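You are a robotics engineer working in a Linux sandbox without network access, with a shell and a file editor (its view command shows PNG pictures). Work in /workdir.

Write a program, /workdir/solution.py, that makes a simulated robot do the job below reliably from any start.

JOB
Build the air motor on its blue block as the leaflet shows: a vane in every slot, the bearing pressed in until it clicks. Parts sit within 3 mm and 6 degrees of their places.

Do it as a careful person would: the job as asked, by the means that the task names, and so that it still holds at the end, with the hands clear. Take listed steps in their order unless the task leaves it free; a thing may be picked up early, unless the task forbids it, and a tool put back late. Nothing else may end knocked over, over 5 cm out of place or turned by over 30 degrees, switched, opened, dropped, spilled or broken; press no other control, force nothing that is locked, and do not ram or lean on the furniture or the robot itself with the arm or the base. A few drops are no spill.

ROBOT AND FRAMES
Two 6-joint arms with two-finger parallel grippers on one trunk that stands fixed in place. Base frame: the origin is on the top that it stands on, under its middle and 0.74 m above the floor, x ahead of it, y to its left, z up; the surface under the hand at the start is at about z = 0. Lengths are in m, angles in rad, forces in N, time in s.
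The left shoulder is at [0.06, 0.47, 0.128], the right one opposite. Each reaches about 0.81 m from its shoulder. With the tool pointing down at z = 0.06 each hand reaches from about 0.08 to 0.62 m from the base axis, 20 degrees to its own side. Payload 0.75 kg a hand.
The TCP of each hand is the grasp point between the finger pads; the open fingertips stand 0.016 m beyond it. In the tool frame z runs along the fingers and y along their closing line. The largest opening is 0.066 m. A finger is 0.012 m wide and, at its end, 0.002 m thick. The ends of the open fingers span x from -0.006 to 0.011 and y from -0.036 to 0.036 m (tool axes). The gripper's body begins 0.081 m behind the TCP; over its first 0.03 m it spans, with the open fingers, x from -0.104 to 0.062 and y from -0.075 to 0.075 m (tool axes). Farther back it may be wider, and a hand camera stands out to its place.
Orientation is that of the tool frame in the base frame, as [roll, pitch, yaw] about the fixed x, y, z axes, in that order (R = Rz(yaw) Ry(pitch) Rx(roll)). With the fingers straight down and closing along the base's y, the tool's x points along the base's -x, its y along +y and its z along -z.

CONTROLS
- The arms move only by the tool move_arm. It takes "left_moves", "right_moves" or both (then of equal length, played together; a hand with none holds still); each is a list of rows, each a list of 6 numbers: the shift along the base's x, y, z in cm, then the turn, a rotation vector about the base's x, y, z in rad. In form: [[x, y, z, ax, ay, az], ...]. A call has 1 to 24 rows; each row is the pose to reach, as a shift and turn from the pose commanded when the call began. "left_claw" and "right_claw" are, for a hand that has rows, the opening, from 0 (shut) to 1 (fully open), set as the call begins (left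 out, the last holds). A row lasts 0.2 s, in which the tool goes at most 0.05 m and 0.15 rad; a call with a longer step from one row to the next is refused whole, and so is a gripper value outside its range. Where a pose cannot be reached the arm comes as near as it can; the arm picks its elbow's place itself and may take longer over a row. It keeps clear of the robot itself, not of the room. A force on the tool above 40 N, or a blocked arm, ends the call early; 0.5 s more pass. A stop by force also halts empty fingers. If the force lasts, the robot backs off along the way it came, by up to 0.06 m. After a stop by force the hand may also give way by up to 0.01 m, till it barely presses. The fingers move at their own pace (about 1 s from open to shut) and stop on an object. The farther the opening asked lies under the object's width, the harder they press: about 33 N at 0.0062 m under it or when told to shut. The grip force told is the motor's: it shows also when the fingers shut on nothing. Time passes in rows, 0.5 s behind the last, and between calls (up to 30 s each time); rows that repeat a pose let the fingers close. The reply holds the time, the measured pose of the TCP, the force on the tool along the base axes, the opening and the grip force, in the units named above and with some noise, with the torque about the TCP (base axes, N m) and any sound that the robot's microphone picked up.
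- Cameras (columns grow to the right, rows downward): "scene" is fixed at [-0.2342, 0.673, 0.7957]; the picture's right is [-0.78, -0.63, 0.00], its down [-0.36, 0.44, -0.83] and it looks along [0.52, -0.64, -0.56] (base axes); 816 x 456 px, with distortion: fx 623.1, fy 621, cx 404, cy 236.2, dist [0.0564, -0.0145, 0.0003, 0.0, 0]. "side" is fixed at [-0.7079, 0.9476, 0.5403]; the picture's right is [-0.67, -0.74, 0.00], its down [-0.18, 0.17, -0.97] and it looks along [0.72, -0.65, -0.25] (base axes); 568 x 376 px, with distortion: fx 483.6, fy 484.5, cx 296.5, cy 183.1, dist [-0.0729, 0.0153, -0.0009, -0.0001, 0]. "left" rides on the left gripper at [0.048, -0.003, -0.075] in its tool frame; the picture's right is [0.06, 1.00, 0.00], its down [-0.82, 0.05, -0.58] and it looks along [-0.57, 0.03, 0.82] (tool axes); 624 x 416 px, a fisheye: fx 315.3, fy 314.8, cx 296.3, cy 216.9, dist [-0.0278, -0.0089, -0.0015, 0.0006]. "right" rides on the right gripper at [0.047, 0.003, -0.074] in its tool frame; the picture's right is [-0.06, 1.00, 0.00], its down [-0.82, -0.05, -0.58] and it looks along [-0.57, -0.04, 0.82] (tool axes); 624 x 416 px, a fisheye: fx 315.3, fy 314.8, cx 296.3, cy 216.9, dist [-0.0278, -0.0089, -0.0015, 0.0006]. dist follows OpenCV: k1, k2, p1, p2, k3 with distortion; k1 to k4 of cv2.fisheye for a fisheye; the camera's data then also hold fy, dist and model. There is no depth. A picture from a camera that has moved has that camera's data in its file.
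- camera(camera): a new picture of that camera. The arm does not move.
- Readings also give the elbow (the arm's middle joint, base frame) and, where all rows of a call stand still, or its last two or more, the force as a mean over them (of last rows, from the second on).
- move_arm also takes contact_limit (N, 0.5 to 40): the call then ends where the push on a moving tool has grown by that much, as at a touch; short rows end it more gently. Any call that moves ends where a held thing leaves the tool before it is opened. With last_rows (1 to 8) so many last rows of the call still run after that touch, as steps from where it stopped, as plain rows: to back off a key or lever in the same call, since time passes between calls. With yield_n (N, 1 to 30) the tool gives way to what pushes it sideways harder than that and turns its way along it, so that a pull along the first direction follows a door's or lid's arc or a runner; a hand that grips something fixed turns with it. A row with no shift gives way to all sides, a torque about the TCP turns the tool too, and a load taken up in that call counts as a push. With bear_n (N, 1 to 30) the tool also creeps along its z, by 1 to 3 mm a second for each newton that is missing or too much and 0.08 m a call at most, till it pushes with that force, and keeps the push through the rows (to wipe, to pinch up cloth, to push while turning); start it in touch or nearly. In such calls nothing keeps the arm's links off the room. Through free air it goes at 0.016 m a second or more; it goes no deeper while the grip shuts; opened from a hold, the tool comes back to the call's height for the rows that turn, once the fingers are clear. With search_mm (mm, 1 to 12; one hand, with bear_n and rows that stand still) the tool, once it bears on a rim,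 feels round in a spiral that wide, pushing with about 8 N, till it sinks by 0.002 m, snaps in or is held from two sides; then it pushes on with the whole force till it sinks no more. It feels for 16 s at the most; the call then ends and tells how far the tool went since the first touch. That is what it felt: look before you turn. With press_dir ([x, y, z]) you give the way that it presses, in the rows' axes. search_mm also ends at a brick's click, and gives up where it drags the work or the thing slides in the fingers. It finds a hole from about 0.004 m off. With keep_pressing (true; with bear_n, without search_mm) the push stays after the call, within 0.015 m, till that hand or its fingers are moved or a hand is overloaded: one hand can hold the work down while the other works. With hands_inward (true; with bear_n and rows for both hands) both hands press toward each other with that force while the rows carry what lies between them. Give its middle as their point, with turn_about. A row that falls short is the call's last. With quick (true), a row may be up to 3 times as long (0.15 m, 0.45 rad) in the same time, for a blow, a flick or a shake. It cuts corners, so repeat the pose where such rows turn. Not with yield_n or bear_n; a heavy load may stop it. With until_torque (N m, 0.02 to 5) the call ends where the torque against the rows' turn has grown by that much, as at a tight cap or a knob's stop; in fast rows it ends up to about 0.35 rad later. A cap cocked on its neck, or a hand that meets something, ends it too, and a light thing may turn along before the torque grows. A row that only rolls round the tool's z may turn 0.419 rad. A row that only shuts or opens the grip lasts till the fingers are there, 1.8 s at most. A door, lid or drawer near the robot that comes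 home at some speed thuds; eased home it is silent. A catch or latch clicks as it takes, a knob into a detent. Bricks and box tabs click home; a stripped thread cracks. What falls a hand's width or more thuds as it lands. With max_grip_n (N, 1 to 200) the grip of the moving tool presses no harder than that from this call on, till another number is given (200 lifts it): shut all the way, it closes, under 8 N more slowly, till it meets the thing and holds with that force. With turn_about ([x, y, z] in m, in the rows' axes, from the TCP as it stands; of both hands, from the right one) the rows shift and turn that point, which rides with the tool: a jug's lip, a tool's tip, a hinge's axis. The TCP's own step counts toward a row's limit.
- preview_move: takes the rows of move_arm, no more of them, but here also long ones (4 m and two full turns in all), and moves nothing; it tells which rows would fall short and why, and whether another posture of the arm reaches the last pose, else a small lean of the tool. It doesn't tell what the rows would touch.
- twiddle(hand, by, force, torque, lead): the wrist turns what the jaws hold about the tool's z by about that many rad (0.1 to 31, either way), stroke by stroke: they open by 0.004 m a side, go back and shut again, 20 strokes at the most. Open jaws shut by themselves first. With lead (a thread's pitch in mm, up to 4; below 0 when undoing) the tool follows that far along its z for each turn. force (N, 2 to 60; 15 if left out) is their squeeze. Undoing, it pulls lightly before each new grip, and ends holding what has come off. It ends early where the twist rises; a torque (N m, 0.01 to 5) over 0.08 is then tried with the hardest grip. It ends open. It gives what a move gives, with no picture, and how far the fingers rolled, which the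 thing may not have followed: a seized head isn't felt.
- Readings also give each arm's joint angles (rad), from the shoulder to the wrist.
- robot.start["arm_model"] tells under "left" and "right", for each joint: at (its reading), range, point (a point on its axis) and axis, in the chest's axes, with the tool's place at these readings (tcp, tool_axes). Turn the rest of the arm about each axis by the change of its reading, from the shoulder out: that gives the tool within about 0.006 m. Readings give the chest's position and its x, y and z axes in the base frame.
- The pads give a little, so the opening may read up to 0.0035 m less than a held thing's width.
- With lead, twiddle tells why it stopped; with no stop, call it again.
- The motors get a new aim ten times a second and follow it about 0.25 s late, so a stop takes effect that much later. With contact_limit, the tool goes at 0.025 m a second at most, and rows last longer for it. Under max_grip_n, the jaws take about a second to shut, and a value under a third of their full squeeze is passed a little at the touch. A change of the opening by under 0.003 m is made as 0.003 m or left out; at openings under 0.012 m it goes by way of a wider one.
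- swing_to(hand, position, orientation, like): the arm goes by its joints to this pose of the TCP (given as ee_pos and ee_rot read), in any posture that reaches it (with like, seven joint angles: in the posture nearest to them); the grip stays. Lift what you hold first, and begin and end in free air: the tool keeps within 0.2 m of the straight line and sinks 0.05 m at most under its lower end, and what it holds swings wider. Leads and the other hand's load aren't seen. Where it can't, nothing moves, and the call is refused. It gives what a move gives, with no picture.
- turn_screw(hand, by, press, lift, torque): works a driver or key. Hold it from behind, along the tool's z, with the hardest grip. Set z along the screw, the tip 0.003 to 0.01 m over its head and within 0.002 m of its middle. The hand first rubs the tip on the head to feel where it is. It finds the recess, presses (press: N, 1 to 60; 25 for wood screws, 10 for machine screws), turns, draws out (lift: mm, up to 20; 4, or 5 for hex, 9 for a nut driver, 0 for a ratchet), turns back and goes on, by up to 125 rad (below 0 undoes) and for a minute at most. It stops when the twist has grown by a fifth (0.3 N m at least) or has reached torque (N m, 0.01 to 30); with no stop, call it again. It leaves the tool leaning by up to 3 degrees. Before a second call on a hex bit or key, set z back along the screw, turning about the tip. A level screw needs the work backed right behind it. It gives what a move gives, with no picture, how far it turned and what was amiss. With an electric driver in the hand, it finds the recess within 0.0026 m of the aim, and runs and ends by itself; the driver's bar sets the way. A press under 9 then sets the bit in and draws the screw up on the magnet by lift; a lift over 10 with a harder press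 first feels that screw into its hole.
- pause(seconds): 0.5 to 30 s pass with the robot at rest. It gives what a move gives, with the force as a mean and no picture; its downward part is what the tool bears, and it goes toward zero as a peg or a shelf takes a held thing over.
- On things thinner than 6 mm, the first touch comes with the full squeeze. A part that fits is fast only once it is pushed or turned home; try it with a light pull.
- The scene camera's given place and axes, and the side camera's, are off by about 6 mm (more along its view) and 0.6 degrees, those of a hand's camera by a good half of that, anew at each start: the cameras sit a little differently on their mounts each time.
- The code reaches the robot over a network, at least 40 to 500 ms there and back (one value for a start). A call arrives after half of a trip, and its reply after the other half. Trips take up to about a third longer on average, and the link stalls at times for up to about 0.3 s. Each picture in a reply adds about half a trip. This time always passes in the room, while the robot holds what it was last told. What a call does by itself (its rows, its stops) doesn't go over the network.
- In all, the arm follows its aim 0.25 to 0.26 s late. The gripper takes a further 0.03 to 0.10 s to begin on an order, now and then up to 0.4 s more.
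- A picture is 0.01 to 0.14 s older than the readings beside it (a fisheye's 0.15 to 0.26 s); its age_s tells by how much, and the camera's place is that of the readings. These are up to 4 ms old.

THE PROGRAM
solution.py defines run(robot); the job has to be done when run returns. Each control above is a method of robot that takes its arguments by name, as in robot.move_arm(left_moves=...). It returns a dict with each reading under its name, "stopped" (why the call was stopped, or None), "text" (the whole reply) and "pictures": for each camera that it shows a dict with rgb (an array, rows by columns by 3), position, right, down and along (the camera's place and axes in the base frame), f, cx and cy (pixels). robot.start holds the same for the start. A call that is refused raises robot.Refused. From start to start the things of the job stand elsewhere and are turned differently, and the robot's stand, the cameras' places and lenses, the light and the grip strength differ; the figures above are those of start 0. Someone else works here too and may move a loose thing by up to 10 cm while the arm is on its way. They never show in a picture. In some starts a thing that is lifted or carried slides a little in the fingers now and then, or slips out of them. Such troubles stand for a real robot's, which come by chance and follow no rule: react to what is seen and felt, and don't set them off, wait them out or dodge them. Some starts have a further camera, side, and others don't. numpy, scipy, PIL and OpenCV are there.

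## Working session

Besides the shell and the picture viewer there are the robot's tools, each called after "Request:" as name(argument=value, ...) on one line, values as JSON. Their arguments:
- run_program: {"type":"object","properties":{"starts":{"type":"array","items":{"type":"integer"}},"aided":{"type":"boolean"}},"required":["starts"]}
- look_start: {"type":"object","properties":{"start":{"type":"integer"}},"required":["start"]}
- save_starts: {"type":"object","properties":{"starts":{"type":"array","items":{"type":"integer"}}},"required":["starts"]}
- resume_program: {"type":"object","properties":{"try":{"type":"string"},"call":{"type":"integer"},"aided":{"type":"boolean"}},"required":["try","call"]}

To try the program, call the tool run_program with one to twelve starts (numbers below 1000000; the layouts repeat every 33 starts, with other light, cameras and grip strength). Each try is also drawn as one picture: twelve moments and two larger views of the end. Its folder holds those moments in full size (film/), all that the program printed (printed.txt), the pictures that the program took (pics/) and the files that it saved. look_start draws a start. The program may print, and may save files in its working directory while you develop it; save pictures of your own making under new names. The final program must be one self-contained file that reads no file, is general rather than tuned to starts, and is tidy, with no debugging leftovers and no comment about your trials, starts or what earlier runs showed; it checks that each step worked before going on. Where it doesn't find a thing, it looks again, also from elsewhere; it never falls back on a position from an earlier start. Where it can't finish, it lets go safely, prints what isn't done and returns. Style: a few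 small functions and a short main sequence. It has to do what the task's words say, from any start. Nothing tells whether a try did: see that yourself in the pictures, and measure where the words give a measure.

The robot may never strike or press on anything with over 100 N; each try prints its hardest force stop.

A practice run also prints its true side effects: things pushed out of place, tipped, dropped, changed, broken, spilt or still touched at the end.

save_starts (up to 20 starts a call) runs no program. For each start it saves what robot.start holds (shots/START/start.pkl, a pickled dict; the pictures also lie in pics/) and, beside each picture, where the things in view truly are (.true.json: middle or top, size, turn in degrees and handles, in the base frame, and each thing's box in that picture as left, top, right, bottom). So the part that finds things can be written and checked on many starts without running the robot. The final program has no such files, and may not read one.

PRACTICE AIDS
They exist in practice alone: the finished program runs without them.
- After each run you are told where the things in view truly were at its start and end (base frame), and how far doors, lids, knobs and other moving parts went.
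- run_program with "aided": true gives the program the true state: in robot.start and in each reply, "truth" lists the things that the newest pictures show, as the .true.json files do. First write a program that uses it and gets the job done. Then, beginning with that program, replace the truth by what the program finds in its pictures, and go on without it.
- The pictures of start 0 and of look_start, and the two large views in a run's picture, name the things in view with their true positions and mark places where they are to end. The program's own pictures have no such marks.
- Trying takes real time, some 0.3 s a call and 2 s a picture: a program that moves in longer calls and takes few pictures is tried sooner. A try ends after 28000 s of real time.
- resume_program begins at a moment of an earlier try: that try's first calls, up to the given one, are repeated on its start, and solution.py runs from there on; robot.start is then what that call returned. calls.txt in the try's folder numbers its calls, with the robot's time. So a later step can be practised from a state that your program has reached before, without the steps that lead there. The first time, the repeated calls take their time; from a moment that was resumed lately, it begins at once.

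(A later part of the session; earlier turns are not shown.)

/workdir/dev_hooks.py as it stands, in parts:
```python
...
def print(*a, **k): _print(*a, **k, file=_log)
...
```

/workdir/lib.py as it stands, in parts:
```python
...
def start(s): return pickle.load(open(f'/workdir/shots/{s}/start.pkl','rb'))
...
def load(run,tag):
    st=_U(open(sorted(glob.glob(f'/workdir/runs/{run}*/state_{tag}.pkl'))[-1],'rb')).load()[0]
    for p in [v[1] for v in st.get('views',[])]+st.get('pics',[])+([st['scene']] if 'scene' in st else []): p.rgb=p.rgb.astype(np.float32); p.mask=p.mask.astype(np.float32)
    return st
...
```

```bash
cd /workdir && cat src/b_pictures.py src/c_outlines.py
```

```text
# ---------------------------------------------------------------- pictures

class Picture:
    def __init__(self, data):
        self.rgb = np.asarray(data['rgb']).astype(np.float32)
        self.eye = pose(data['position'])
        self.eye[:3, :3] = Rotation.from_matrix(np.array([data[k] for k in ('right', 'down', 'along')]).T).as_matrix()
        self.focal = np.array([data['f'], data.get('fy', data['f'])])
        self.middle = np.array([data['cx'], data['cy']])
        self.dist = np.append(data.get('dist', []), np.zeros(5))
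        self.fisheye = data.get('model') == 'fisheye'
        self.mask = np.zeros(self.rgb.shape[:2], np.float32)
        self.mask[3:-3, 3:-3] = 1
        if self.fisheye:
            v, u = np.indices(self.mask.shape)
            self.mask[np.hypot(u - self.middle[0], v - self.middle[1]) > self.focal[0]] = 0

    def pixels(self, X):
        """Pixels of points given in the camera's frame."""
        k = self.dist
        if self.fisheye:
            r = np.hypot(X[..., 0], X[..., 1]) + 1e-12
            t = np.minimum(np.arctan2(r, X[..., 2]), 1.4)
            gain = t * np.polyval([k[3], k[2], k[1], k[0], 1], t * t) / r
            return X[..., :2] * gain[..., None] * self.focal + self.middle
        xy = np.clip(X[..., :2] / np.maximum(X[..., 2:], 1e-3), -1.2, 1.2)
        gain = np.polyval([k[4], k[1], k[0], 1], np.sum(xy * xy, -1))
        return xy * gain[..., None] * self.focal + self.middle

    def sample(self, image, uv):
        uv = uv.astype(np.float32)
        return cv2.remap(image, uv[..., 0], uv[..., 1], cv2.INTER_LINEAR, borderMode=cv2.BORDER_CONSTANT)

    def cover(self, X):
        """Masks the picture from a finger's outline down to the lower edge."""
        uv = self.pixels(X)
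        polygon = np.vstack([uv, [uv[-1, 0], 999], [uv[0, 0], 999]]).round().astype(np.int32)
        cv2.fillPoly(self.mask, [polygon], 0)
        cv2.polylines(self.mask, [polygon], False, 0, 5)

    def blank(self, points):
        """Masks the part of the picture that these points of the room span."""
        uv = self.pixels(apply(inverse(self.eye), points)).round().astype(np.int32)
        cv2.fillConvexPoly(self.mask, cv2.convexHull(uv), 0)

    def edges(self, outline, reach):
        """The strongest fitting edge within reach pixels across each point of an outline in the camera's frame."""
        uv = self.pixels(outline[:, :3])
        along = self.pixels(outline[:, :3] + 1e-4 * outline[:, 3:6]) - uv
        along /= np.linalg.norm(along, axis=-1, keepdims=True) + 1e-12
        normal = along[:, ::-1] * [-1, 1]
        steps = np.arange(-reach - 2.5, reach + 2.51, 0.5)
        grid = uv[:, None] + steps[:, None] * normal[:, None]
        profile = sum(self.sample(self.rgb, grid + k * along[:, None]) for k in (-1, 0, 1)) / 3
        kernel = np.arange(-2, 2.1, 0.5)
        kernel = -kernel * np.exp(-kernel ** 2)
        fall = np.lib.stride_tricks.sliding_window_view(profile, 9, axis=1) @ (2 * kernel / np.abs(kernel).sum())
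        free = self.sample(self.mask, grid[:, 4:-4]) > 0.99
        strength, steps = contrast(fall, outline[:, None, 6:]), steps[4:-4]
        a, b, c = strength[:, :-2], strength[:, 1:-1], strength[:, 2:]
        peaks = np.sqrt(np.maximum(b - 3, 0)) * (b >= a) * (b > c) * free[:, 1:-1]
        best = np.arange(len(uv)), np.argmax(peaks * np.exp(-0.5 * (steps[1:-1] / reach) ** 2), 1)
        a, b, c = a[best], b[best], c[best]
        offset = steps[best[1] + 1] + 0.25 * np.clip((a - c) / np.minimum(a - 2 * b + c, -1e-6), -1, 1)
        return uv + offset[:, None] * normal, normal, free[:, len(steps) // 2], peaks[best] > 0


def contrast(fall, colours):
    """How far a colour falls: along the given weights, or in any way where these are zero."""
    grey = fall.mean(-1)
    anyway = np.sqrt(grey ** 2 + 2 * np.sum((fall - grey[..., None]) ** 2, -1))
    return np.where(np.any(colours != 0, -1), np.sum(fall * colours, -1), anyway)


def in_sight(points, eye, drums):
    """Which points an eye sees past upright drums (radius, low, high in mm)."""
    ray, clear = eye - points, np.ones(len(points), bool)
    for radius, low, high in (np.reshape(drums, (-1, 3)) + [-0.4, 0.4, -0.4]) * MM:
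        enters, leaves = np.clip(np.sort((np.array([[low], [high]]) - points[:, 2]) / (ray[:, 2] + 1e-12), 0), 0, 1)
        nearest = np.clip(-np.sum(points[:, :2] * ray[:, :2], 1) / (np.sum(ray[:, :2] ** 2, 1) + 1e-12), enters, leaves)
        clear &= (enters == leaves) | (np.linalg.norm(points[:, :2] + nearest[:, None] * ray[:, :2], axis=1) > radius)
    return clear


def visible_outlines(things, frames):
    """Each thing's outline in its own frame, without what the others hide of it."""
    outlines = []
    for thing, frame in zip(things, frames):
        outline = thing.outline(inverse(frame)[:3, 3] / MM)
        for other, back in zip(things, map(inverse, frames)):
            if other is not thing:
                points = apply(back @ frame, outline[:, :3])
                outline = outline[(points[:, 2] > other.deck * MM) & in_sight(points, back[:3, 3], other.drums)]
        outlines.append(outline)
    return outlines


def adjust(picture, things, frames, cov, reaches):
    """Fits x, with prior covariance cov, so that the things' outlines at frames(x) lie on the picture's edges.

    Each outline may also look a little thicker or thinner than it is.
    Returns x, its covariance, and for each thing how many outline points are in view and how many fit.
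    """
    n, count = len(cov), len(things)
    root, z = np.linalg.cholesky(cov) @ np.eye(n, n + count), np.zeros(n + count)
    for reach in reaches:
        outlines = visible_outlines(things, frames(root @ z))
        owner = np.repeat(np.arange(count), [len(outline) for outline in outlines])
        found, normal, seen, ok = picture.edges(np.vstack(list(map(placed, frames(root @ z), outlines))), reach)

        def misses(y):
            points = np.vstack([apply(T, outline[:, :3]) for T, outline in zip(frames(root @ y), outlines)])
            return np.sum((picture.pixels(points) - found) * normal, 1) + 0.25 * y[n + owner]

        before = misses(z)
        J = np.stack([(misses(z + d) - before) / 1e-3 for d in 1e-3 * np.eye(len(z))], 1)
        step = np.zeros(len(z))
        for scale in reach / np.array([2, 3, 4, 4]):
            weight = (seen & ok) / (1 + ((before + J @ step) / scale) ** 2) ** 2 / scale ** 2
            H = (J.T * weight) @ J + np.eye(len(z))
            step = -np.linalg.solve(H, (J.T * weight) @ before + z)
        z = z + step
    fits = seen & ok & (np.abs(misses(z)) < 1)
    counts = [(int(seen[owner == k].sum()), int(fits[owner == k].sum())) for k in range(count)]
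    return root @ z, root @ np.linalg.inv(H) @ root.T, counts


# ---------------------------------------------------------------- outlines (sizes in mm)

ANY, BRIGHT = np.zeros(3), np.ones(3) / 3
BLUE, RED, BRASS, BROWN = np.array([[-1, 0, 1], [1, -0.5, -0.5], [0.6, 0, -1.2], [1, -1.4, 0]])
STEEL = np.array([0, 0, 1.0])
ROTOR_DRUMS = ((19.3, 12, 56), (6, 0, 82))
HOLDER_SLOTS = 36 * (np.arange(6) - 2.5)
LAID = pose((-0.0415, 0, 0.02), (0, np.pi / 2, 0))


def curve(points, tangents, colour):
    """Outline rows: point, tangent, and the colour that falls from the tangent's left to its right."""
    return np.hstack([points * MM, np.broadcast_to(tangents, points.shape), np.broadcast_to(colour, points.shape)])


def arc(middle, radius, colour, n, start=0.0, end=TURN):
    a = start + (end - start) * (np.arange(n) + 0.5) / n
    out = np.stack([np.cos(a), np.sin(a), 0 * a], 1)
    return curve(np.array(middle) + radius * out, np.cross([0, 0, 1], out), colour)


def line(a, b, colour, n):
    a, b = np.array(a, float), np.array(b, float)
    return curve(a + (b - a) * (np.arange(n)[:, None] + 0.5) / n, (b - a) / np.linalg.norm(b - a), colour)


def oblong(x, y, z, colour, spacing):
    corners = np.array([(x, -y, z), (x, y, z), (-x, y, z), (-x, -y, z), (x, -y, z)])
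    return np.vstack([line(a, b, colour, max(1, int(np.linalg.norm(b - a) / spacing)))
                      for a, b in zip(corners, corners[1:])])


def flanks(eye, radius, low, high, colour, n, foot=0):
    """The two lines where an eye sees the side of an upright round bar end, and foot points of its lower rim."""
    half = np.arccos(min(radius / (np.hypot(eye[0], eye[1]) + 1e-9), 1))
    ends = bearing_of(eye) + np.array([-half, half])
    (x0, x1), (y0, y1) = radius * np.cos(ends), radius * np.sin(ends)
    rows = np.vstack([line((x1, y1, low), (x1, y1, high), colour, n), line((x0, y0, high), (x0, y0, low), colour, n),
                      arc((0, 0, low), radius, colour, foot, *ends)])
    return rows if half > 0.3 else rows[:0]


def box_rim(eye, half, colour, spacing):
    """The rim of a box that stands on the origin, as an eye sees it."""
    half, middle = np.array(half), np.array([0, 0, half[2]])
    faces = np.vstack([np.eye(3), -np.eye(3)])
    facing = faces @ (eye - middle) > np.tile(half, 2)
    rows = []
    for front in faces[facing]:
        for back in faces[~facing]:
            along, centre = np.cross(front, back) * half, middle + (front + back) * half
            if along.any():
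                rows.append(line(centre - along, centre + along, colour, max(int(2 * np.abs(along).max() / spacing), 6)))
    return np.vstack(rows)


def placed(T, outline):
    return np.hstack([apply(T, outline[:, :3]), outline[:, 3:6] @ T[:3, :3].T, outline[:, 6:]])


def block_outline(eye):
    return np.vstack([oblong(60, 55, 34, BLUE, 5), arc((0, 0, 31.55), 28.66, [1, 0, 0], 50),
                      arc((0, 0, 31.55), 6.3, -BRIGHT, 16), arc((0, 24.7, 31.55), 2.17, -BRIGHT, 10)])


def pin_hole(z):
    """Both rims of the chamfer; either may show more clearly."""
    return np.vstack([arc((0, 24.7, z), radius, -BRIGHT, 9) for radius in (2.22, 2.85)])


def cylinder_outline(eye):
    bottom = arc((0, -2.95, 0), 23.4, ANY, 30)
    through = np.linalg.norm(bottom[:, :2] / MM * (1 - 45 / eye[2]) + eye[:2] * 45 / eye[2] - [0, -2.95], axis=1) < 22
    return np.vstack([arc((0, 0, 45), 28.9, ANY, 50), arc((0, -2.95, 45), 23.7, ANY, 30), bottom[through],
                      pin_hole(45), flanks(eye, 29, 0, 45, ANY, 8, 16)])


def rotor_face(rim):
    sector = np.vstack([line((8.7, 2.2, 56), (18.4, 2.2, 56), BRIGHT, 4), line((18.4, -2.2, 56), (8.7, -2.2, 56), BRIGHT, 4),
                        arc((0, 0, 56), 19.35, rim, 5, 0.2, TURN / 6 - 0.2)])
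    return np.vstack([placed(spin(k * TURN / 6), sector) for k in range(6)])


def rotor_outline(eye):
    outline = np.vstack([rotor_face(ANY), arc((0, 0, 83), 4.9, ANY, 14), flanks(eye, 6, 59, 80, ANY, 6),
                         flanks(eye, 19.6, 12.3, 55, ANY, 6, 20)])
    return outline[in_sight(outline[:, :3], eye * MM, ROTOR_DRUMS)]


def lying_rotor_outline(eye):
    eye = apply(inverse(LAID), eye * MM) / MM
    near = bearing_of(eye)
    outline = np.vstack([flanks(eye, 19.8, 14, 54, ANY, 7), flanks(eye, 6, 60, 81, ANY, 9),
                         *[arc((0, 0, z), radius, ANY, n, near - 1.3, near + 1.3)
                           for z, radius, n in ((12.3, 19.7, 15), (55.8, 19.7, 15), (82.7, 5.2, 6))]])
    return placed(LAID, outline[in_sight(outline[:, :3], eye * MM, ROTOR_DRUMS)])


def lying_rotor_pattern():
    shaft, body = placed(flat(0.028, 0, 0), oblong(13.5, 5.5, 22, BLUE, 2.5)), placed(flat(-0.0075, 0, 0), oblong(22, 17, 30, BLUE, 4))
    return [shaft[shaft[:, 0] > 0.015], body[(body[:, 0] < 0.014) | (np.abs(body[:, 1]) > 0.007)]]


def plate_outline(eye):
    return np.vstack([arc((0, 0, 11.6), 28.9, ANY, 50), arc((0, 0, 11.6), 14.5, -BRIGHT, 30), arc((0, 0, 6.1), 6.47, ANY, 14),
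                      pin_hole(12), flanks(eye, 29, 0.5, 11, ANY, 1, 18)])


def bearing_outline(eye):
    return np.vstack([arc((0, 0, 8), 11.5, RED, 36), arc((0, 0, 8), 8.23, -RED, 26), arc((0, 0, 8), 6.42, ANY, 16)])


def pin_outline(eye):
    near, far = bearing_of(eye), bearing_of(-eye)
    return np.vstack([arc((0, 0, 0.2), 1.6, ANY, 7, near - 1, near + 1), flanks(eye, 2, 1, 20, ANY, 7),
                      arc((0, 0, 68), 1.6, BRASS, 7, far - 1, far + 1), flanks(eye, 2, 21, 67, BRASS, 17)])


def vane_outline(eye):
    return box_rim(eye, (5.5, 1.5, 22), BROWN, 2.2)


def pin_stand_outline(eye):
    return np.vstack([oblong(65, 32, 19, -BLUE, 5), arc((-30, 0, 19), 6.4, -BRIGHT, 16)])


def vane_holder_outline(eye):
    near = [(x, np.copysign(1, eye[0] - x)) for x in HOLDER_SLOTS]
    slots = [line((x + 2.45 * side, -6 * side, 18), (x + 2.45 * side, 6 * side, 18), -BRIGHT, 4) for x, side in near]
    return np.vstack([oblong(112, 23, 18, -BLUE, 5), *slots])


def finger_edges(opening, sign):
    """Corners along one finger's silhouette in the hand camera, in the tool frame."""
    corners = np.array([(-31.9, 8.5, -69.4), (-16.64, 4.21, -27.05), (-1.36, -0.08, 15.27), (8.56, 0.33, 16.43),
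                        (14.77, 15.39, -15.99), (21, 30.5, -48.4)])
    return (corners + [0, opening / MM / 2, 0]) * [1, sign, 1]


def fingers_outline(opening):
    return np.vstack([line(*finger_edges(opening, sign)[k:k + 2], sign * BRIGHT, n)
                      for sign in (1, -1) for k, n in ((1, 16), (2, 6), (3, 16))])


def leaflet_outline(eye):
    return np.vstack([line((-210, -96 + 153 * k, 262 * k), (210, -96 + 153 * k, 262 * k), ANY, 22) for k in np.linspace(0, 1, 16)])


# ---------------------------------------------------------------- the things

TRUNK = np.vstack([arc((-0.33 * np.clip(z - 90, 0, 480), 0, z), 54 if z < 60 else 30 if z < 100 else 22, ANY, 24 if z < 100 else 12)
                   for z in range(10, 700, 20)])[:, :3]
TIPS = pose((0.0036, 0, 0.012))
LYING = np.array([1, 1, 0.1, 1, 1, 20]) * MM
SLIDING = np.array([1.2, 0.3, 2.5, 15, 70, 25]) * MM
STANDING = np.array([0.4, 0.4, 0.3, 30, 30, 0]) * MM


class Thing:
    """Something seen by its outline. Its pose counts from its parent: the table (None), a hand or another thing.

    drums are its solid round parts (radius, low, high), and deck hides what sticks in it below that height.
    pattern holds the level edges to search for, at the given turns and step. mark is a hole (middle, radius) that tells
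    how it is turned, among the multiples of an angle. size is a part's width between the fingers,
    its height, the height at which it is held and the opening to take it with. fallen is how it looks lying on its side.
    """

    def __init__(self, name, outline, drums=(), deck=-np.inf, pattern=(), turns=(0,), step=0.002, mark=None, size=(0, 0, 0, 0)):
        self.name, self.outline, self.drums, self.deck = name, outline, drums, deck
        self.pattern, self.turns, self.step, self.mark, self.fallen = pattern, turns, step, mark, None
        self.width, self.height, self.hold, self.opening = np.array(size) * MM
        self.put(None, None, np.zeros(6))

    def put(self, parent, at, spread):
        self.parent, self.at, self.cov = parent, at, np.diag(np.square(spread) + 1e-12)
        self.seen, self.fitting, self.found = 0, 0, False
        return self

    def doubt(self, share):
        self.cov = self.cov + np.diag(np.square(share * (SLIDING if self.held else LYING)))

    def shifted(self, x):
        """Held things slide and turn about the fingertips, others about their own origin."""
        change = pose(x[:3], x[3:])
        return TIPS @ change @ inverse(TIPS) @ self.at if self.held else self.at @ change

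    @property
    def held(self):
        return isinstance(self.parent, Arm)

    @property
    def lying(self):
        return self.fallen is not None and self.parent is self.fallen

    @property
    def base(self):
        """The thing that stands on the table and carries this one."""
        return self.parent.base if isinstance(self.parent, Thing) else self

    @property
    def known(self):
        return self.base.at is not None

    @property
    def pose(self):
        return self.at if self.parent is None else self.parent.pose @ self.at

    @property
    def points(self):
        rims = [arc((0, 0, z), radius, ANY, 16) for radius, low, high in self.drums for z in (high, (low + high) / 2)]
        return apply(self.pose, np.vstack([self.outline(np.array([200, 100, 300])), *rims])[:, :3])

    @property
    def share(self):
        return self.fitting / (self.seen + 4)


class Bench:
    """The two arms and what is known of the things on the table."""

    def __init__(self, robot):
        self.robot, self.arms = robot, [Arm(robot, side, self) for side in ('right', 'left')]
        self.leaflet = Thing('leaflet', leaflet_outline, turns=np.arange(-2, -1.15, 0.02), step=0.005, pattern=[
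            line((-210, -96, 2), (210, -96, 2), STEEL, 30), line((210, 57, 262), (-210, 57, 262), STEEL, 30)])
        self.block = Thing('block', block_outline, deck=33, turns=np.arange(0, np.pi, 0.06), step=0.003,
                           pattern=[oblong(60, 55, 34, BLUE, 8), arc((0, 0, 32), 29, -BLUE, 30)],
                           mark=((0, 24.7, 31.5), 2.2, np.pi / 2), size=(120, 34, 0, 0))
        self.holder = Thing('vane holder', vane_holder_outline, deck=19, turns=np.arange(0, np.pi, 0.04), step=0.003,
                            pattern=[oblong(112, 23, 18, -BLUE, 7)])
        self.stand = Thing('pin stand', pin_stand_outline, deck=20, turns=np.arange(0, np.pi, 0.06), step=0.003,
                           pattern=[oblong(65, 32, 19, -BLUE, 7)], mark=((-30, 0, 19), 6.4, np.pi))
        self.cylinder = Thing('cylinder', cylinder_outline, [(29, 0, 45)], turns=np.arange(8) * TURN / 8, pattern=[
            arc((0, 0, 45), 29, -BRIGHT, 30), arc((0, 0, 0), 29, -BRIGHT, 30), arc((0, 0, 45), 29, BLUE, 24),
            arc((0, -3, 45), 23.5, -BLUE, 24)], mark=((0, 24.7, 45), 2.2, 0.01), size=(58, 45, 30, 66))
        self.plate = Thing('front plate', plate_outline, [(28.7, 0, 12)], step=0.0015, pattern=[
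            arc((0, 0, 12), 29, BLUE, 40), arc((0, 0, 12), 29, BRIGHT, 30), arc((0, 0, 6), 6.5, -BRIGHT, 12)],
            mark=((0, 24.7, 12), 2.2, 0.01), size=(57.5, 12, 6.5, 66))
        self.rotor = Thing('rotor', rotor_outline, ROTOR_DRUMS, turns=np.arange(8) * TURN / 48, step=0.0015,
                           pattern=[rotor_face(STEEL), arc((0, 0, 56), 19.5, BLUE, 24)], size=(12, 83, 70, 34))
        self.rotor.fallen = Thing('lying rotor', lying_rotor_outline, pattern=lying_rotor_pattern(), turns=np.arange(0, TURN, 0.15))
        self.bearing = Thing('bearing', bearing_outline, [(13.8, 0, 8)], step=0.0012, size=(28, 8, 6, 46),
                             pattern=[arc((0, 0, 8), 11.8, RED, 30), arc((0, 0, 8), 7.8, -RED, 20)])
        self.loose = [self.block, self.holder, self.stand, self.cylinder, self.plate, self.rotor, self.bearing]
        self.pin = Thing('pin', pin_outline, [(2, 0, 68)], size=(4, 68, 27, 24))
        self.pin.put(self.stand, pose((0.038, 0, 0.005)), STANDING * 1.5)
        self.vanes = [Thing('vane', vane_outline, size=(3, 44, 36, 20)).put(
            self.holder, flat(x * MM, 0, np.pi / 2, 0.006), STANDING + 2 * LYING * [0.2, 0.2, 0, 0, 0, 1]) for x in HOLDER_SLOTS]
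        self.things, self.stack = [self.leaflet, *self.loose, self.pin, *self.vanes], [self.block]

    @property
    def carried(self):
        return [thing for thing in self.things if thing.held]

    def nearest(self, point):
        """The arm that carries something, or else the one nearest to a point."""
        return min([part.parent for part in self.carried] or self.arms, key=lambda arm: np.linalg.norm(arm.shoulder - point))

    def obstacles(self, *but):
        """Points on the robot's trunk and on all known things that are not in a hand."""
        return np.vstack([TRUNK, *[thing.points for thing in self.things if thing.known and not thing.held and thing not in but]])
```

```bash
cd /workdir && cat dev_hooks.py from.sh build.sh sm.sh lg.sh ov.py; ls runs | tail -12
```

```text
# ---- dev hooks
import pickle, os, base64, zlib
np.set_printoptions(precision=2, suppress=True, linewidth=200)
_adjust = adjust
DEV = dict(n=0, calls=0); LASTSCORE = []
def adjust(picture, things, frames, cov, reaches):
    x, P, counts = _adjust(picture, things, frames, cov, reaches)
    if DEV.get('quiet'): return x, P, counts
    im = cv2.resize(picture.rgb[..., ::-1].astype(np.uint8), None, fx=2, fy=2, interpolation=cv2.INTER_CUBIC)
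    o = np.vstack(list(map(placed, frames(x), visible_outlines(things, frames(x)))))
    found, normal, seen, ok = picture.edges(o, 2.5)
    uv = picture.pixels(o[:, :3]); good = ok & (np.abs(np.sum((uv - found) * normal, 1)) < .9)
    for u, s, g in zip(uv, seen, good):
        if s: cv2.circle(im, tuple(int(v) for v in np.round((u + .5) * 2 - .5)), 1, (0, 255, 0) if g else (0, 0, 255), -1)
    DEV['n'] += 1
    cv2.putText(im, '%d c%d' % (DEV['n'], DEV['calls']), (330, 20), 0, .6, (0, 255, 255), 1)
    cv2.imwrite('ov%03d.jpg' % DEV['n'], im, [cv2.IMWRITE_JPEG_QUALITY, 85])
    print('[%d c%d]' % (DEV['n'], DEV['calls']), end='')
    return x, P, counts
class Counting:
    def __init__(s, robot): note_truth(robot.start.get('truth', [])); s.r = robot; s.start = robot.start; s.Refused = robot.Refused
    def __getattr__(s, name):
        f = getattr(s.r, name)
        def call(*a, **k):
            DEV['calls'] += 1
            if DEV['calls'] > 900 or DEV.get('troubles', 0) > 3: raise RuntimeError('enough')
            import time; t0 = time.time(); out = f(*a, **k); DEV[name] = DEV.get(name, 0) + time.time() - t0
            if out.get('stopped'): print('STOPPED', out['stopped'])
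            if name == 'move_arm':
                side = 'left' if 'left_moves' in k else 'right'
                open('moves.txt', 'a').write(repr((DEV['calls'], side, len(k[side + '_moves']), out['time_s'], list(out[side + '_joint angles']), list(out[side + '_ft_force']), list(out[side + '_moment']), bool(out.get('stopped')))) + '\n')
            if 'truth' in out: note_truth(out['truth'])
            for l in out.get('text', '').split('\n'):
                if any(w in l.lower() for w in ('click', 'thud', 'sound', 'crack', 'heard')): print('SOUND', l[:200])
            return out
        return call
    def __reduce__(s): return (int, ())
def truth(robot, name):
    return [t for t in robot.start['truth'] if t['name'] == name]
def true_flat(t, z=0): return flat(t['centre'][0], t['centre'][1], np.radians(t['yaw']), z)
class _P(pickle.Pickler):
    def persistent_id(s, o):
        if isinstance(o, Counting): return 'robot'
        if callable(o) and globals().get(getattr(o, '__name__', '')) is o: return 'g:' + o.__name__
class _U(pickle.Unpickler):
    def persistent_load(s, k): return s.robot if k == 'robot' else globals()[k[2:]]
def checkpoint(tag, state):
    _P(open('state_%s.pkl' % tag, 'wb')).dump((state, DEV['calls'])); print('CHECKPOINT', tag, 'call', DEV['calls'])
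def restore(robot, run, tag):
    import glob
    u = _U(open(sorted(glob.glob('/workdir/runs/%s*/state_%s.pkl' % (run, tag)))[-1], 'rb')); u.robot = robot
    state, DEV['calls'] = u.load(); return state
_log = open('log.txt', 'w', buffering=1)
_print = print
def print(*a, **k): _print(*a, **k, file=_log)
def aided_bench(robot):
    b = Bench(robot)
    for t, name in ((b.block, 'motor bench block'), (b.cylinder, 'motor cylinder'), (b.rotor, 'motor rotor'), (b.plate, 'front end plate'), (b.bearing, 'ball bearing'), (b.holder, 'vane holder'), (b.leaflet, 'air motor leaflet'), (b.stand, 'dowel pin')):
        t.put(None, true_flat(truth(robot, name)[0]), LYING * [5, 5, 1, 1, 1, 2])
    b.stand.at = b.stand.at @ pose((-.038, 0, 0))
    return b
def said(arm): return [l for l in arm.reply['text'].split('\n') if not l.startswith(('left', 'chest', 'right', 'time'))]
def tell(*names):
    return [(x['name'].split()[-1], [round(v * 1e3) for v in x['centre']], x['yaw'], x['tilt']) for x in DEV.get('truth', []) if any(x['name'].endswith(n) for n in names) and x['centre'][2] > 0.035]

_track, _best_guess = track, best_guess
def best_guess(arm, picture, things, guesses, least, reaches):
    DEV['quiet'] = True
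    try: r = _best_guess(arm, picture, things, guesses, least, reaches)
    finally: DEV['quiet'] = False
    if r:
        keep = snapshot(*things)
        for t in things: t.cov = np.eye(6) * 1e-12
        arm.fit(picture, things, (2.5,)); recall(keep)
    return r
_look_around = look_around
def look_around(arm, picture, things):
    print(' wide', [(t.name, t.seen, t.fitting) for t in things], end=''); at = things[0].at
    DEV['quiet'] = True
    try: r = _look_around(arm, picture, things)
    finally: DEV['quiet'] = False
    keep = snapshot(*things)
    arm.fit(picture, things, (2.5,)); recall(keep)
    print(' ->', (things[0].at - at)[:3, 3] * 1e3, [(t.seen, t.fitting) for t in things])
    return r
def track(arm, things):
    _P(open('tr_%03d.pkl' % (DEV['calls'] + 1), 'wb')).dump((dict(arm=arm, things=things), DEV['calls']))
    return _track(arm, things)

NAMES = dict(block='motor bench block', cylinder='motor cylinder', rotor='motor rotor', bearing='ball bearing', leaflet='air motor leaflet', pin='dowel pin', vane='rotor vane')
NAMES.update({'lying rotor': 'motor rotor', 'front plate': 'front end plate', 'vane holder': 'vane holder', 'pin stand': 'rotor holder'})
LAST = {}
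def note_truth(T):
    DEV['truth'] = T
    for t in T:
        old = LAST.get(t['name'])
        if old and t['name'] != 'rotor vane' and max(old['centre'][2], t['centre'][2]) < .044 and abs(old['centre'][2] - t['centre'][2]) < .003 and np.linalg.norm(np.subtract(old['centre'], t['centre'])) > .008:
            print('MOVED', t['name'], old['centre'], old['yaw'], '->', t['centre'], t['yaw'], t['tilt'])
        LAST[t['name']] = t
def near_truth(thing, at):
    t = LAST.get(NAMES.get(thing.name))
    return round(1e3 * float(np.linalg.norm(at[:2, 3] - t['centre'][:2]))) if t else None
def off_truth(thing):
    t = LAST.get(NAMES.get(thing.name))
    return t and 'true-off %s %.0f' % (np.round(1e3 * (thing.pose[:2, 3] - t['centre'][:2])), np.degrees(wrap(yaw_of(thing.pose) - np.radians(t['yaw']))))
def held_truth(part):
    c = apply(part.pose, [0, 0, part.height / 2]); T = [t for t in DEV.get('truth', []) if t['name'] == NAMES.get(part.name)]
    t = T and min(T, key=lambda t: np.linalg.norm(c - t['centre']))
    return t and 'true %s tilt %d' % (np.round(1e3 * (t['centre'] - c)), t['tilt'])
def in_motor():
    B = LAST.get('motor bench block')
    if not B: return [[]]
    rel = lambda t: apply(inverse(true_flat(B)), t['centre']) * 1e3
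    inside = [t for t in DEV.get('truth', []) if t is not B and np.linalg.norm(rel(t)[:2]) < 35]
    return ['%s %s %d/%d' % (t['name'].split()[-1][:3], np.round(rel(t)).astype(int), np.degrees(wrap(np.radians(t['yaw'] - B['yaw']))), t['tilt']) for t in inside if t['name'] != 'rotor vane'] + [
        sorted((round(rel(t)[2]), round(float(np.hypot(*rel(t)[:2])), 1), t['tilt']) for t in inside if t['name'] == 'rotor vane')]
def small(views):
    import copy
    out = [(p, copy.copy(q)) for p, q in views]
    for _, q in out: q.rgb, q.mask = q.rgb.astype(np.uint8), q.mask.astype(np.uint8)
    return out
def film(bench):
    DEV['troubles'] = DEV.get('troubles', 0) + 1
    cv2.imwrite('trouble%d.jpg' % DEV['calls'], np.asarray(bench.robot.camera(camera='scene')['pictures']['scene']['rgb'])[..., ::-1])
    print('  truth', [(t['name'].split()[-1], np.round(np.array(t['centre']) * 1e3).astype(int).tolist(), t['tilt']) for t in DEV.get('truth', [])])
def refresh(b):
    class R: start = pickle.load(open('/workdir/shots/0/start.pkl', 'rb'))
    fresh = Bench(R)
    for t, f in zip(b.things, fresh.things):
        for k, v in vars(f).items():
            if k not in ('parent', 'at', 'cov', 'fallen') and (k != 'mark' or t is not b.block): setattr(t, k, v)
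        if not hasattr(t, 'fallen'): t.fallen = f.fallen
    return b
_attempt, _Bench, _run = attempt, Bench, run
def attempt(bench, step):
    DEV['step'] = DEV.get('step', -1) + 1
    if DEV['step'] < FROM[1] or DEV['step'] > UNTIL: return
    checkpoint('s%d' % DEV['step'], dict(bench=bench)); print('STEP', step.__name__)
    return _attempt(bench, step)
def run(robot):
    import time, traceback
    robot, t0 = Counting(robot), time.time()
    if FROM[0]:
        b = refresh(restore(robot, FROM[0], 's%d' % FROM[1])['bench'])
        globals()['Bench'] = lambda robot: globals().update(Bench=_Bench) or b
    try: _run(robot)
    except RuntimeError: print("ENOUGH")
    except Exception: print(traceback.format_exc())
    print('END', DEV['calls'], round(time.time() - t0), 'cam', round(DEV.get('camera', 0)), 'move', round(DEV.get('move_arm', 0)), 'cpu', round(time.process_time()), in_motor())
#!/bin/bash
# from.sh RUN STEP [UNTIL]: dev build that resumes from checkpoint sSTEP of RUN ('' 0 = from the beginning)
cd /workdir; echo "FROM, UNTIL = ('$1', $2), ${3:-99}" > dev_from.py; ./build.sh dev_hooks.py dev_from.py
if [ -n "$1" ]; then ls -d runs/$1*; grep -h "CHECKPOINT s$2 " runs/$1*/log.txt | sed 's/.*CHECK/CHECK/'; fi
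#!/bin/bash
# build.sh [dev files...]: concatenates src/ (+ dev files) into solution.py; with no dev files, lines ending in #D are left out
cd /workdir
if [ $# -eq 0 ]; then cat src/*.py | grep -v '#D$' > solution.py; else cat src/*.py "$@" > solution.py; fi
python -c "import ast;ast.parse(open('solution.py').read())"
#!/bin/bash
# sm.sh RUN: one-screen summary of each start
cd /workdir; for d in runs/$1*; do echo "== $d"; ./lg.sh ${d#runs/} 'xxxx' ${2:-200} | grep -E 'STEP|TROUBLE|AGAIN|MOVED|STOPPED|SOUND|END|ENOUGH|Error| wide|Stopped' | sed -E 's/STEP ([a-z]+_)?([a-z]{3}).*/\2/; s/^STOPPED.*/STOPPED/' | tr '\n' ';' ; echo; done
#!/bin/bash
# lg.sh RUN[_startN] [grep -v pattern] [width]: short log
f=$(ls -d /workdir/runs/$1* | tail -1)/log.txt
[ -d /workdir/runs/$1 ] && f=/workdir/runs/$1/log.txt
sed -E 's/(\[[0-9]+ c[0-9]+\])+(\[[0-9]+ c[0-9]+\])/\2/; s/ +/ /g; s/\[ /[/g; s/, /,/g; s/\. / /g; s/\.\]/]/g; s/ \]/]/g' $f | grep -Ev "${2:-^ down|^ width}" | cut -c1-${3:-190}
import sys,cv2,glob
from mont import mont
import os
if os.path.exists('v/a.png'): os.remove('v/a.png')
run=sorted(glob.glob('runs/'+sys.argv[1]+'*'))[-1]; cols=int(sys.argv[2]); sc=float(sys.argv[3])
x0,y0,x1,y1=(300,0,900,620) if not sys.argv[4].startswith('c') else map(int,sys.argv.pop(4)[1:].split(','))
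ims=[]
for n in sys.argv[4:]:
    im=cv2.imread(f'{run}/ov{int(n):03d}.jpg')[y0:y1,x0:x1].copy(); cv2.putText(im,n,(5,im.shape[0]-8),0,.8,(0,255,255),2); ims.append(im)
mont(ims,'v/a.png',cols,sc)
047_start4
048_start4
049_start4
050_start15
050_start4
051_start4
052_start4
053_start15
054_start39
054_start42
054_start50
054_start52
```

```bash
cd /workdir && ./lg.sh 054_start50 '^CHECK|calibrate| width| guesses|slot costs' 230 | awk '/STEP set_cylinder/,/STEP set_rotor/' | head -90
```

```text
STEP set_cylinder
[45 c149] spot cylinder True 145 122 [-0.14 -0.07] true-off [-2 -1] 0
plan cylinder right 0.68 lean 0.3 [0.8 0.24 1.94 0.38 0.97 -1.73] [1.11 0.55 1.31 0.25 1.06 -0.87]
[46 c153] settle cylinder [2.1 0.3 11.1 19.6 3] [(140,114)]
[47 c155] settle cylinder [0.9 0 0.4 5.2 -2.2] [(140,107)]
[48 c158] round [0.68 0.06 -1.31 4.24 7] [(125,83)]
STOPPED stopped in row 6 (right hand): the held thing left the tool; the commanded pose is now the measured one
TROUBLE set_cylinder the cylinder has slipped from the fingers
 truth [('block',[259,39,17],0),('cylinder',[283,-151,23],0),('pin',[277,23,48],0),('rotor',[76,96,42],0),('vane',[191,-110,28],0),('vane',[185,-146,28],0),('vane',[178,-181,28],0),('vane',[172,-217,28],0),('vane',[166,-252,28],0)
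[49 c169] spot cylinder True 145 120 [-1.46 -0.25] true-off [-3 -2] 0
plan cylinder right 0.7 lean 0.3 [0.8 0.26 1.91 0.38 1.01 -1.82] [1.11 0.55 1.31 0.25 1.06 -0.87]
[50 c173] settle cylinder [1.7 0.6 11.6 16.7 0.2] [(140,104)]
[51 c175] settle cylinder [-0.3 0.2 0.2 2.5 -2.7] [(140,99)]
[52 c178] round [0.69 0.04 -0.27 0.73 -2.86] [(126,88)]
 held 117 94 [0.12 -0.03 0.26 12.59 4.56] true [2 1 -0] tilt 1
 peek cylinder 117 89 [0.1 0.05 -0.03 2.91 3.24] true [2 3 -2] tilt 2 (43,43,array([-0.81,25.01,83.29]))
[57 c185] settle cylinder [2 1.1 7.4 9.8 0.7] [(85,77),(117,81)]
[58 c187] settle cylinder [0 0.1 -0.3 0.4 -1.6] [(84,80),(117,82)]
[59 c189] lower cylinder 52.3 [0.2 0.5 -0.2 2 0.1] -1.7 [(80,77),(117,76)] true [3 3 -1] tilt 2
[60 c191] lower cylinder 47.8 [0.6 -0.3 -0.5 1.4 -0.6] -1.6 [(79,77),(117,78)] true [2 3 -1] tilt 2
[61 c193] lower cylinder 42.3 [0.3 -0.4 0.2 2.5 -2.3] -1.1 [(80,73),(117,78)] true [2 3 -1] tilt 2
[62 c195] lower cylinder 34.0 [0.1 -0.2 1.3 3.8 -0.4] 2.9 [(79,72),(117,78)] true [2 3 -1] tilt 2
[63 c197] lower cylinder 26.0 [0.2 -0.4 -1.2 6.4 7.1] -1.3 [(78,70),(117,74)] true [3 3 -0] tilt 1
[64 c199] lower cylinder 18.0 [0.9 -0.1 -3.8 2.3 3.7] -3.5 [(70,60),(117,73)] true [2 3 -1] tilt 1
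[65 c201] lower cylinder 9.0 [0.9 -0.5 2.2 1.6 6.3] -0.9 [(68,62),(117,72)] true [2 3 -1] tilt 1
[66 c203] lower cylinder 2.0 [0.8 -0.5 0.7 2.2 7.8] -0.1 [(57,46),(117,67)] true [2 3 -0] tilt 1
[67 c205] lower cylinder -3.0 [0.1 -0.8 2.8 5.5 -2.3] 6.7 [(60,48),(95,33)] true [2 3 -0] tilt 1
[69 c211] placed cylinder [0.44 0.15 -0.42 0.04 10] [(56,56),(13,10),(110,75)] ['cyl [1 -1 53] 2/0','pin [0 24 48] -91/0',[]]
STEP press_pin
[70 c216] spot block True 91 91 [-1.38 -2.77] true-off [-4 -6] 0
plan pin right 1.08 lean 0.3 [1.07 0.5 1.31 0.25 1.12 -0.91] [1.07 0.5 1.31 0.25 1.12 -0.91]
[71 c222] settle cylinder [3.2 2.1 10.5 8 8.7] [(63,59),(11,6),(78,56)]
[72 c224] settle cylinder [0.3 0.3 0 9.5 1.3] [(57,57),(11,5),(73,48)]
[73 c227] round [2.23 -1.31 -3.34 2.81 5.1] [(58,58),(1,0),(66,39)]
[74 c229] push 0 [-1.93 2.02 -4.15] [2.06 -0.59 0.73] [-10.6,-16.4,-3.9] [2 -0 7 2 -5 -3] ['pin [-1 25 48] -91/2']
[75 c231] eased [-1.72 4.08 -3.03] [10.24 -3.67 2.04] [-6.9,-8.4,-0.9] ['pin [-1 25 48] -91/1']
[76 c233] eased [-2.8 -0.54 -7.38] [-8.05 6.26 4.94] [0.7,6.9,7.6] ['pin [-1 25 48] -91/1']
 pressed pin -0.004153461035166658 ['cyl [0 0 53] 2/0','pin [0 24 48] -91/1',[]]
TROUBLE press_pin the pin does not go home
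 truth [('block',[259,39,17],0),('cylinder',[259,39,53],0),('pin',[277,23,48],1),('rotor',[76,96,42],0),('vane',[191,-110,28],0),('vane',[185,-146,28],0),('vane',[178,-181,28],0),('vane',[172,-217,28],0),('vane',[166,-252,28],0),(
[77 c246] spot block True 93 92 [-0.59 -3.04] true-off [-3 -7] 0
plan pin right 1.07 lean 0.3 [1.07 0.5 1.32 0.26 1.12 -0.92] [1.07 0.5 1.32 0.26 1.12 -0.92]
[78 c252] wide [('block',67,30),('pin',11,2),('cylinder',80,26)][79 c252] -> [0.36 5.65 0.04] [(60,60),(11,6),(77,55)]
 settle cylinder [3.9 4.5 11.7 6.2 12.1] [(60,60),(11,6),(77,55)]
[80 c254] settle cylinder [1 -0.3 -1 2.5 0.6] [(56,56),(7,4),(73,48)]
[81 c257] round [0.59 -0.27 -0.54 3.2 -2.34] [(55,55),(3,3),(69,43)]
[82 c259] push 0 [-0.07 0.41 -0.71] [0.63 -1.03 -3.19] [4.4,6.5,12.0] [1 0 -0 -1 1 3] ['pin [0 24 48] -91/1']
[83 c261] push 2.5 [-0.25 0.61 -0.81] [8.74 -0.88 -0.83] [6.7,7.7,14.0] [1 -0 -2 -2 2 6] ['pin [0 24 48] -91/1']
[84 c263] push 5.0 [-0.28 0.36 -0.73] [-2.42 -8.23 7.28] [-6.4,-11.2,6.1] [1 -3 2 0 -3 5] ['pin [0 24 48] -91/1']
[85 c265] eased [-0.21 0.27 -0.78] [-5.53 -8.02 9.39] [-5.0,-10.6,0.4] ['pin [0 24 48] -91/1']
[86 c267] eased [-0 0.46 -0.74] [2.67 5.44 0.22] [4.6,9.9,12.3] ['pin [0 24 48] -91/1']
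 pressed pin -0.0007283891876363746 ['cyl [0 0 53] 2/0','pin [0 24 48] -91/1',[]]
STEP set_rotor
```

```bash
cd /workdir && ./lg.sh 054_start50 '^CHECK|calibrate|slot costs' 260 | awk '/STEP set_bearing/,/END/' | head -60; ls runs/054_start50 | grep -v -E '^(ov|tr_|state)'
```

```text
STEP set_bearing
 guesses bearing [0.6,0.95]
[218 c605] spot bearing True 78 78 [-0.21 -0.08] true-off [-2 -1] 14
plan bearing right 2.54 lean 0.3 [0.51 -0.46 2.82 0.31 0.53 -0.78] [1.17 0.47 1.33 0.08 1.04 -0.23]
[219 c608] settle bearing [-1.1 -0.5 13.1 1.8 9.6] [(78,78)]
[220 c610] settle bearing [0.6 -0.1 -0.5 5.6 -7.3] [(78,77)]
[221 c613] round [0.04 -0.29 10.07 6.19 -7.19] [(78,78)]
 width 0.0 25.6
TROUBLE set_bearing the fingers missed the bearing
 truth [('block',[259,39,17],0),('cylinder',[259,39,53],0),('pin',[278,23,48],1),('rotor',[259,39,61],0),('vane',[242,44,52],0),('vane',[249,29,52],0),('vane',[263,24,52],0),('vane',[274,36,52],0),('vane',[255,55,52],0),('vane',[270,50,52],0),('plate',[260,39,
 guesses bearing [0.6,0.95]
[222 c622] spot bearing True 78 78 [0.48 -0.26] true-off [-2 -1] 14
plan bearing right 2.54 lean 0.3 [0.51 -0.46 2.82 0.32 0.53 -0.78] [1.17 0.47 1.33 0.08 1.04 -0.23]
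[223 c625] settle bearing [-0.8 -1.2 12 5.6 3.8] [(78,78)]
[224 c627] settle bearing [-0 -0.2 -0.2 2.5 3.9] [(78,78)]
[225 c630] round [-0.23 -0.47 10.37 1.49 1.52] [(78,78)]
 width 0.0 25.4
TROUBLE set_bearing the fingers missed the bearing
ENOUGH
END 632 1074 cam 170 move 792 cpu 115 ['cyl [0 0 53] 2/0','pin [-1 25 48] -91/1','rot [0 0 61] 117/0','pla [-1 1 81] 0/0',[(52,14.1,0),(52,15.3,0),(52,15.5,0),(52,15.6,0),(52,16.5,0),(52,17.7,0)]]
calls.txt
film
film.png
log.txt
moves.txt
pics
printed.txt
solution.py
trouble161.jpg
trouble235.jpg
trouble614.jpg
```

```bash
cd /workdir && grep -E '^\((60[5-9]|61[0-4]),' runs/054_start50/moves.txt; sed -n 606,616p runs/054_start50/calls.txt | cut -c1-300; ls runs/054_start50/film; python -c "
import pickle
s=pickle.load(open('shots/17/start.pkl','rb')); print(s['arm_model']['right']); print(s['chest position'])"
```

```text
(606, 'right', 2, 1087.4, [0.668, -0.539, 0.0, 2.382, 0.017, 1.286, -0.024], [-0.1, -2.9, 2.9], [-0.06, 0.12, 0.05], False)
(607, 'right', 22, 1092.5, [0.51, -0.559, 0.0, 2.772, 0.264, 0.677, -0.728], [-0.2, 1.3, 7.3], [-0.15, 0.32, 0.08], False)
(609, 'right', 7, 1094.7, [0.506, -0.497, 0.0, 2.794, 0.29, 0.595, -0.747], [0.6, 0.4, 7.2], [-0.17, 0.33, 0.13], False)
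(611, 'right', 2, 1095.9, [0.506, -0.497, 0.0, 2.796, 0.291, 0.595, -0.749], [-0.2, 1.3, 6.6], [-0.16, 0.3, 0.11], False)
(612, 'right', 3, 1096.9, [0.506, -0.497, 0.0, 2.796, 0.291, 0.595, -0.749], [-0.6, -0.1, 6.8], [-0.22, 0.33, 0.13], False)
(614, 'right', 2, 1098.7, [0.513, -0.496, 0.0, 2.801, 0.284, 0.588, -0.738], [2.2, 4.4, 2.9], [-0.18, 0.38, 0.1], False)
606 1087.4 s move_arm
607 1092.5 s move_arm
608 1092.5 s camera
609 1094.7 s move_arm
610 1094.8 s camera
611 1095.9 s move_arm
612 1096.9 s move_arm
613 1097.0 s camera
614 1098.7 s move_arm
615 1098.7 s camera
616 1100.8 s move_arm
00_0s.png
01_34s.png
02_78s.png
03_123s.png
04_196s.png
05_280s.png
06_431s.png
07_576s.png
08_752s.png
09_880s.png
10_1033s.png
11_1128s.png
{'at': [0.67457, -0.00663, 0.0, 1.51564, 0.00017, 1.64497, 0.67248], 'range': [[-3.05433, 3.05433], [-1.81514, 1.22173], [0.0, 0.0], [0.03491, 3.10669], [-3.05433, 3.05433], [-1.8326, 2.19911], [-3.05433, 3.05433]], 'point': [[0.06, -0.47, -0.048], [0.06, -0.47, 0.0], [0.06, -0.47, 0.0], [0.1049, -0.4341, 0.3004], [0.2608, -0.3094, 0.3128], [0.3388, -0.2471, 0.319], [0.3377, -0.2479, 0.2142]], 'axis': [[0.0, 0.0, 1.0], [-0.6246, 0.781, 0.0], [0.0, 0.0, 0.0], [-0.6246, 0.781, 0.0], [0.7795, 0.6234, 0.0618], [-0.6246, 0.781, 0.0002], [-0.0098, -0.0076, -0.9999]], 'slides': [False, False, False, False, False, False, False], 'tcp': [0.3369, -0.2486, 0.1192], 'tool_axes': [[-1.0, -0.0012, 0.0091], [-0.0013, 1.0, -0.0076], [-0.009, -0.0076, -0.9999]]}
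[-0.0, 0.0001, 0.128]
```

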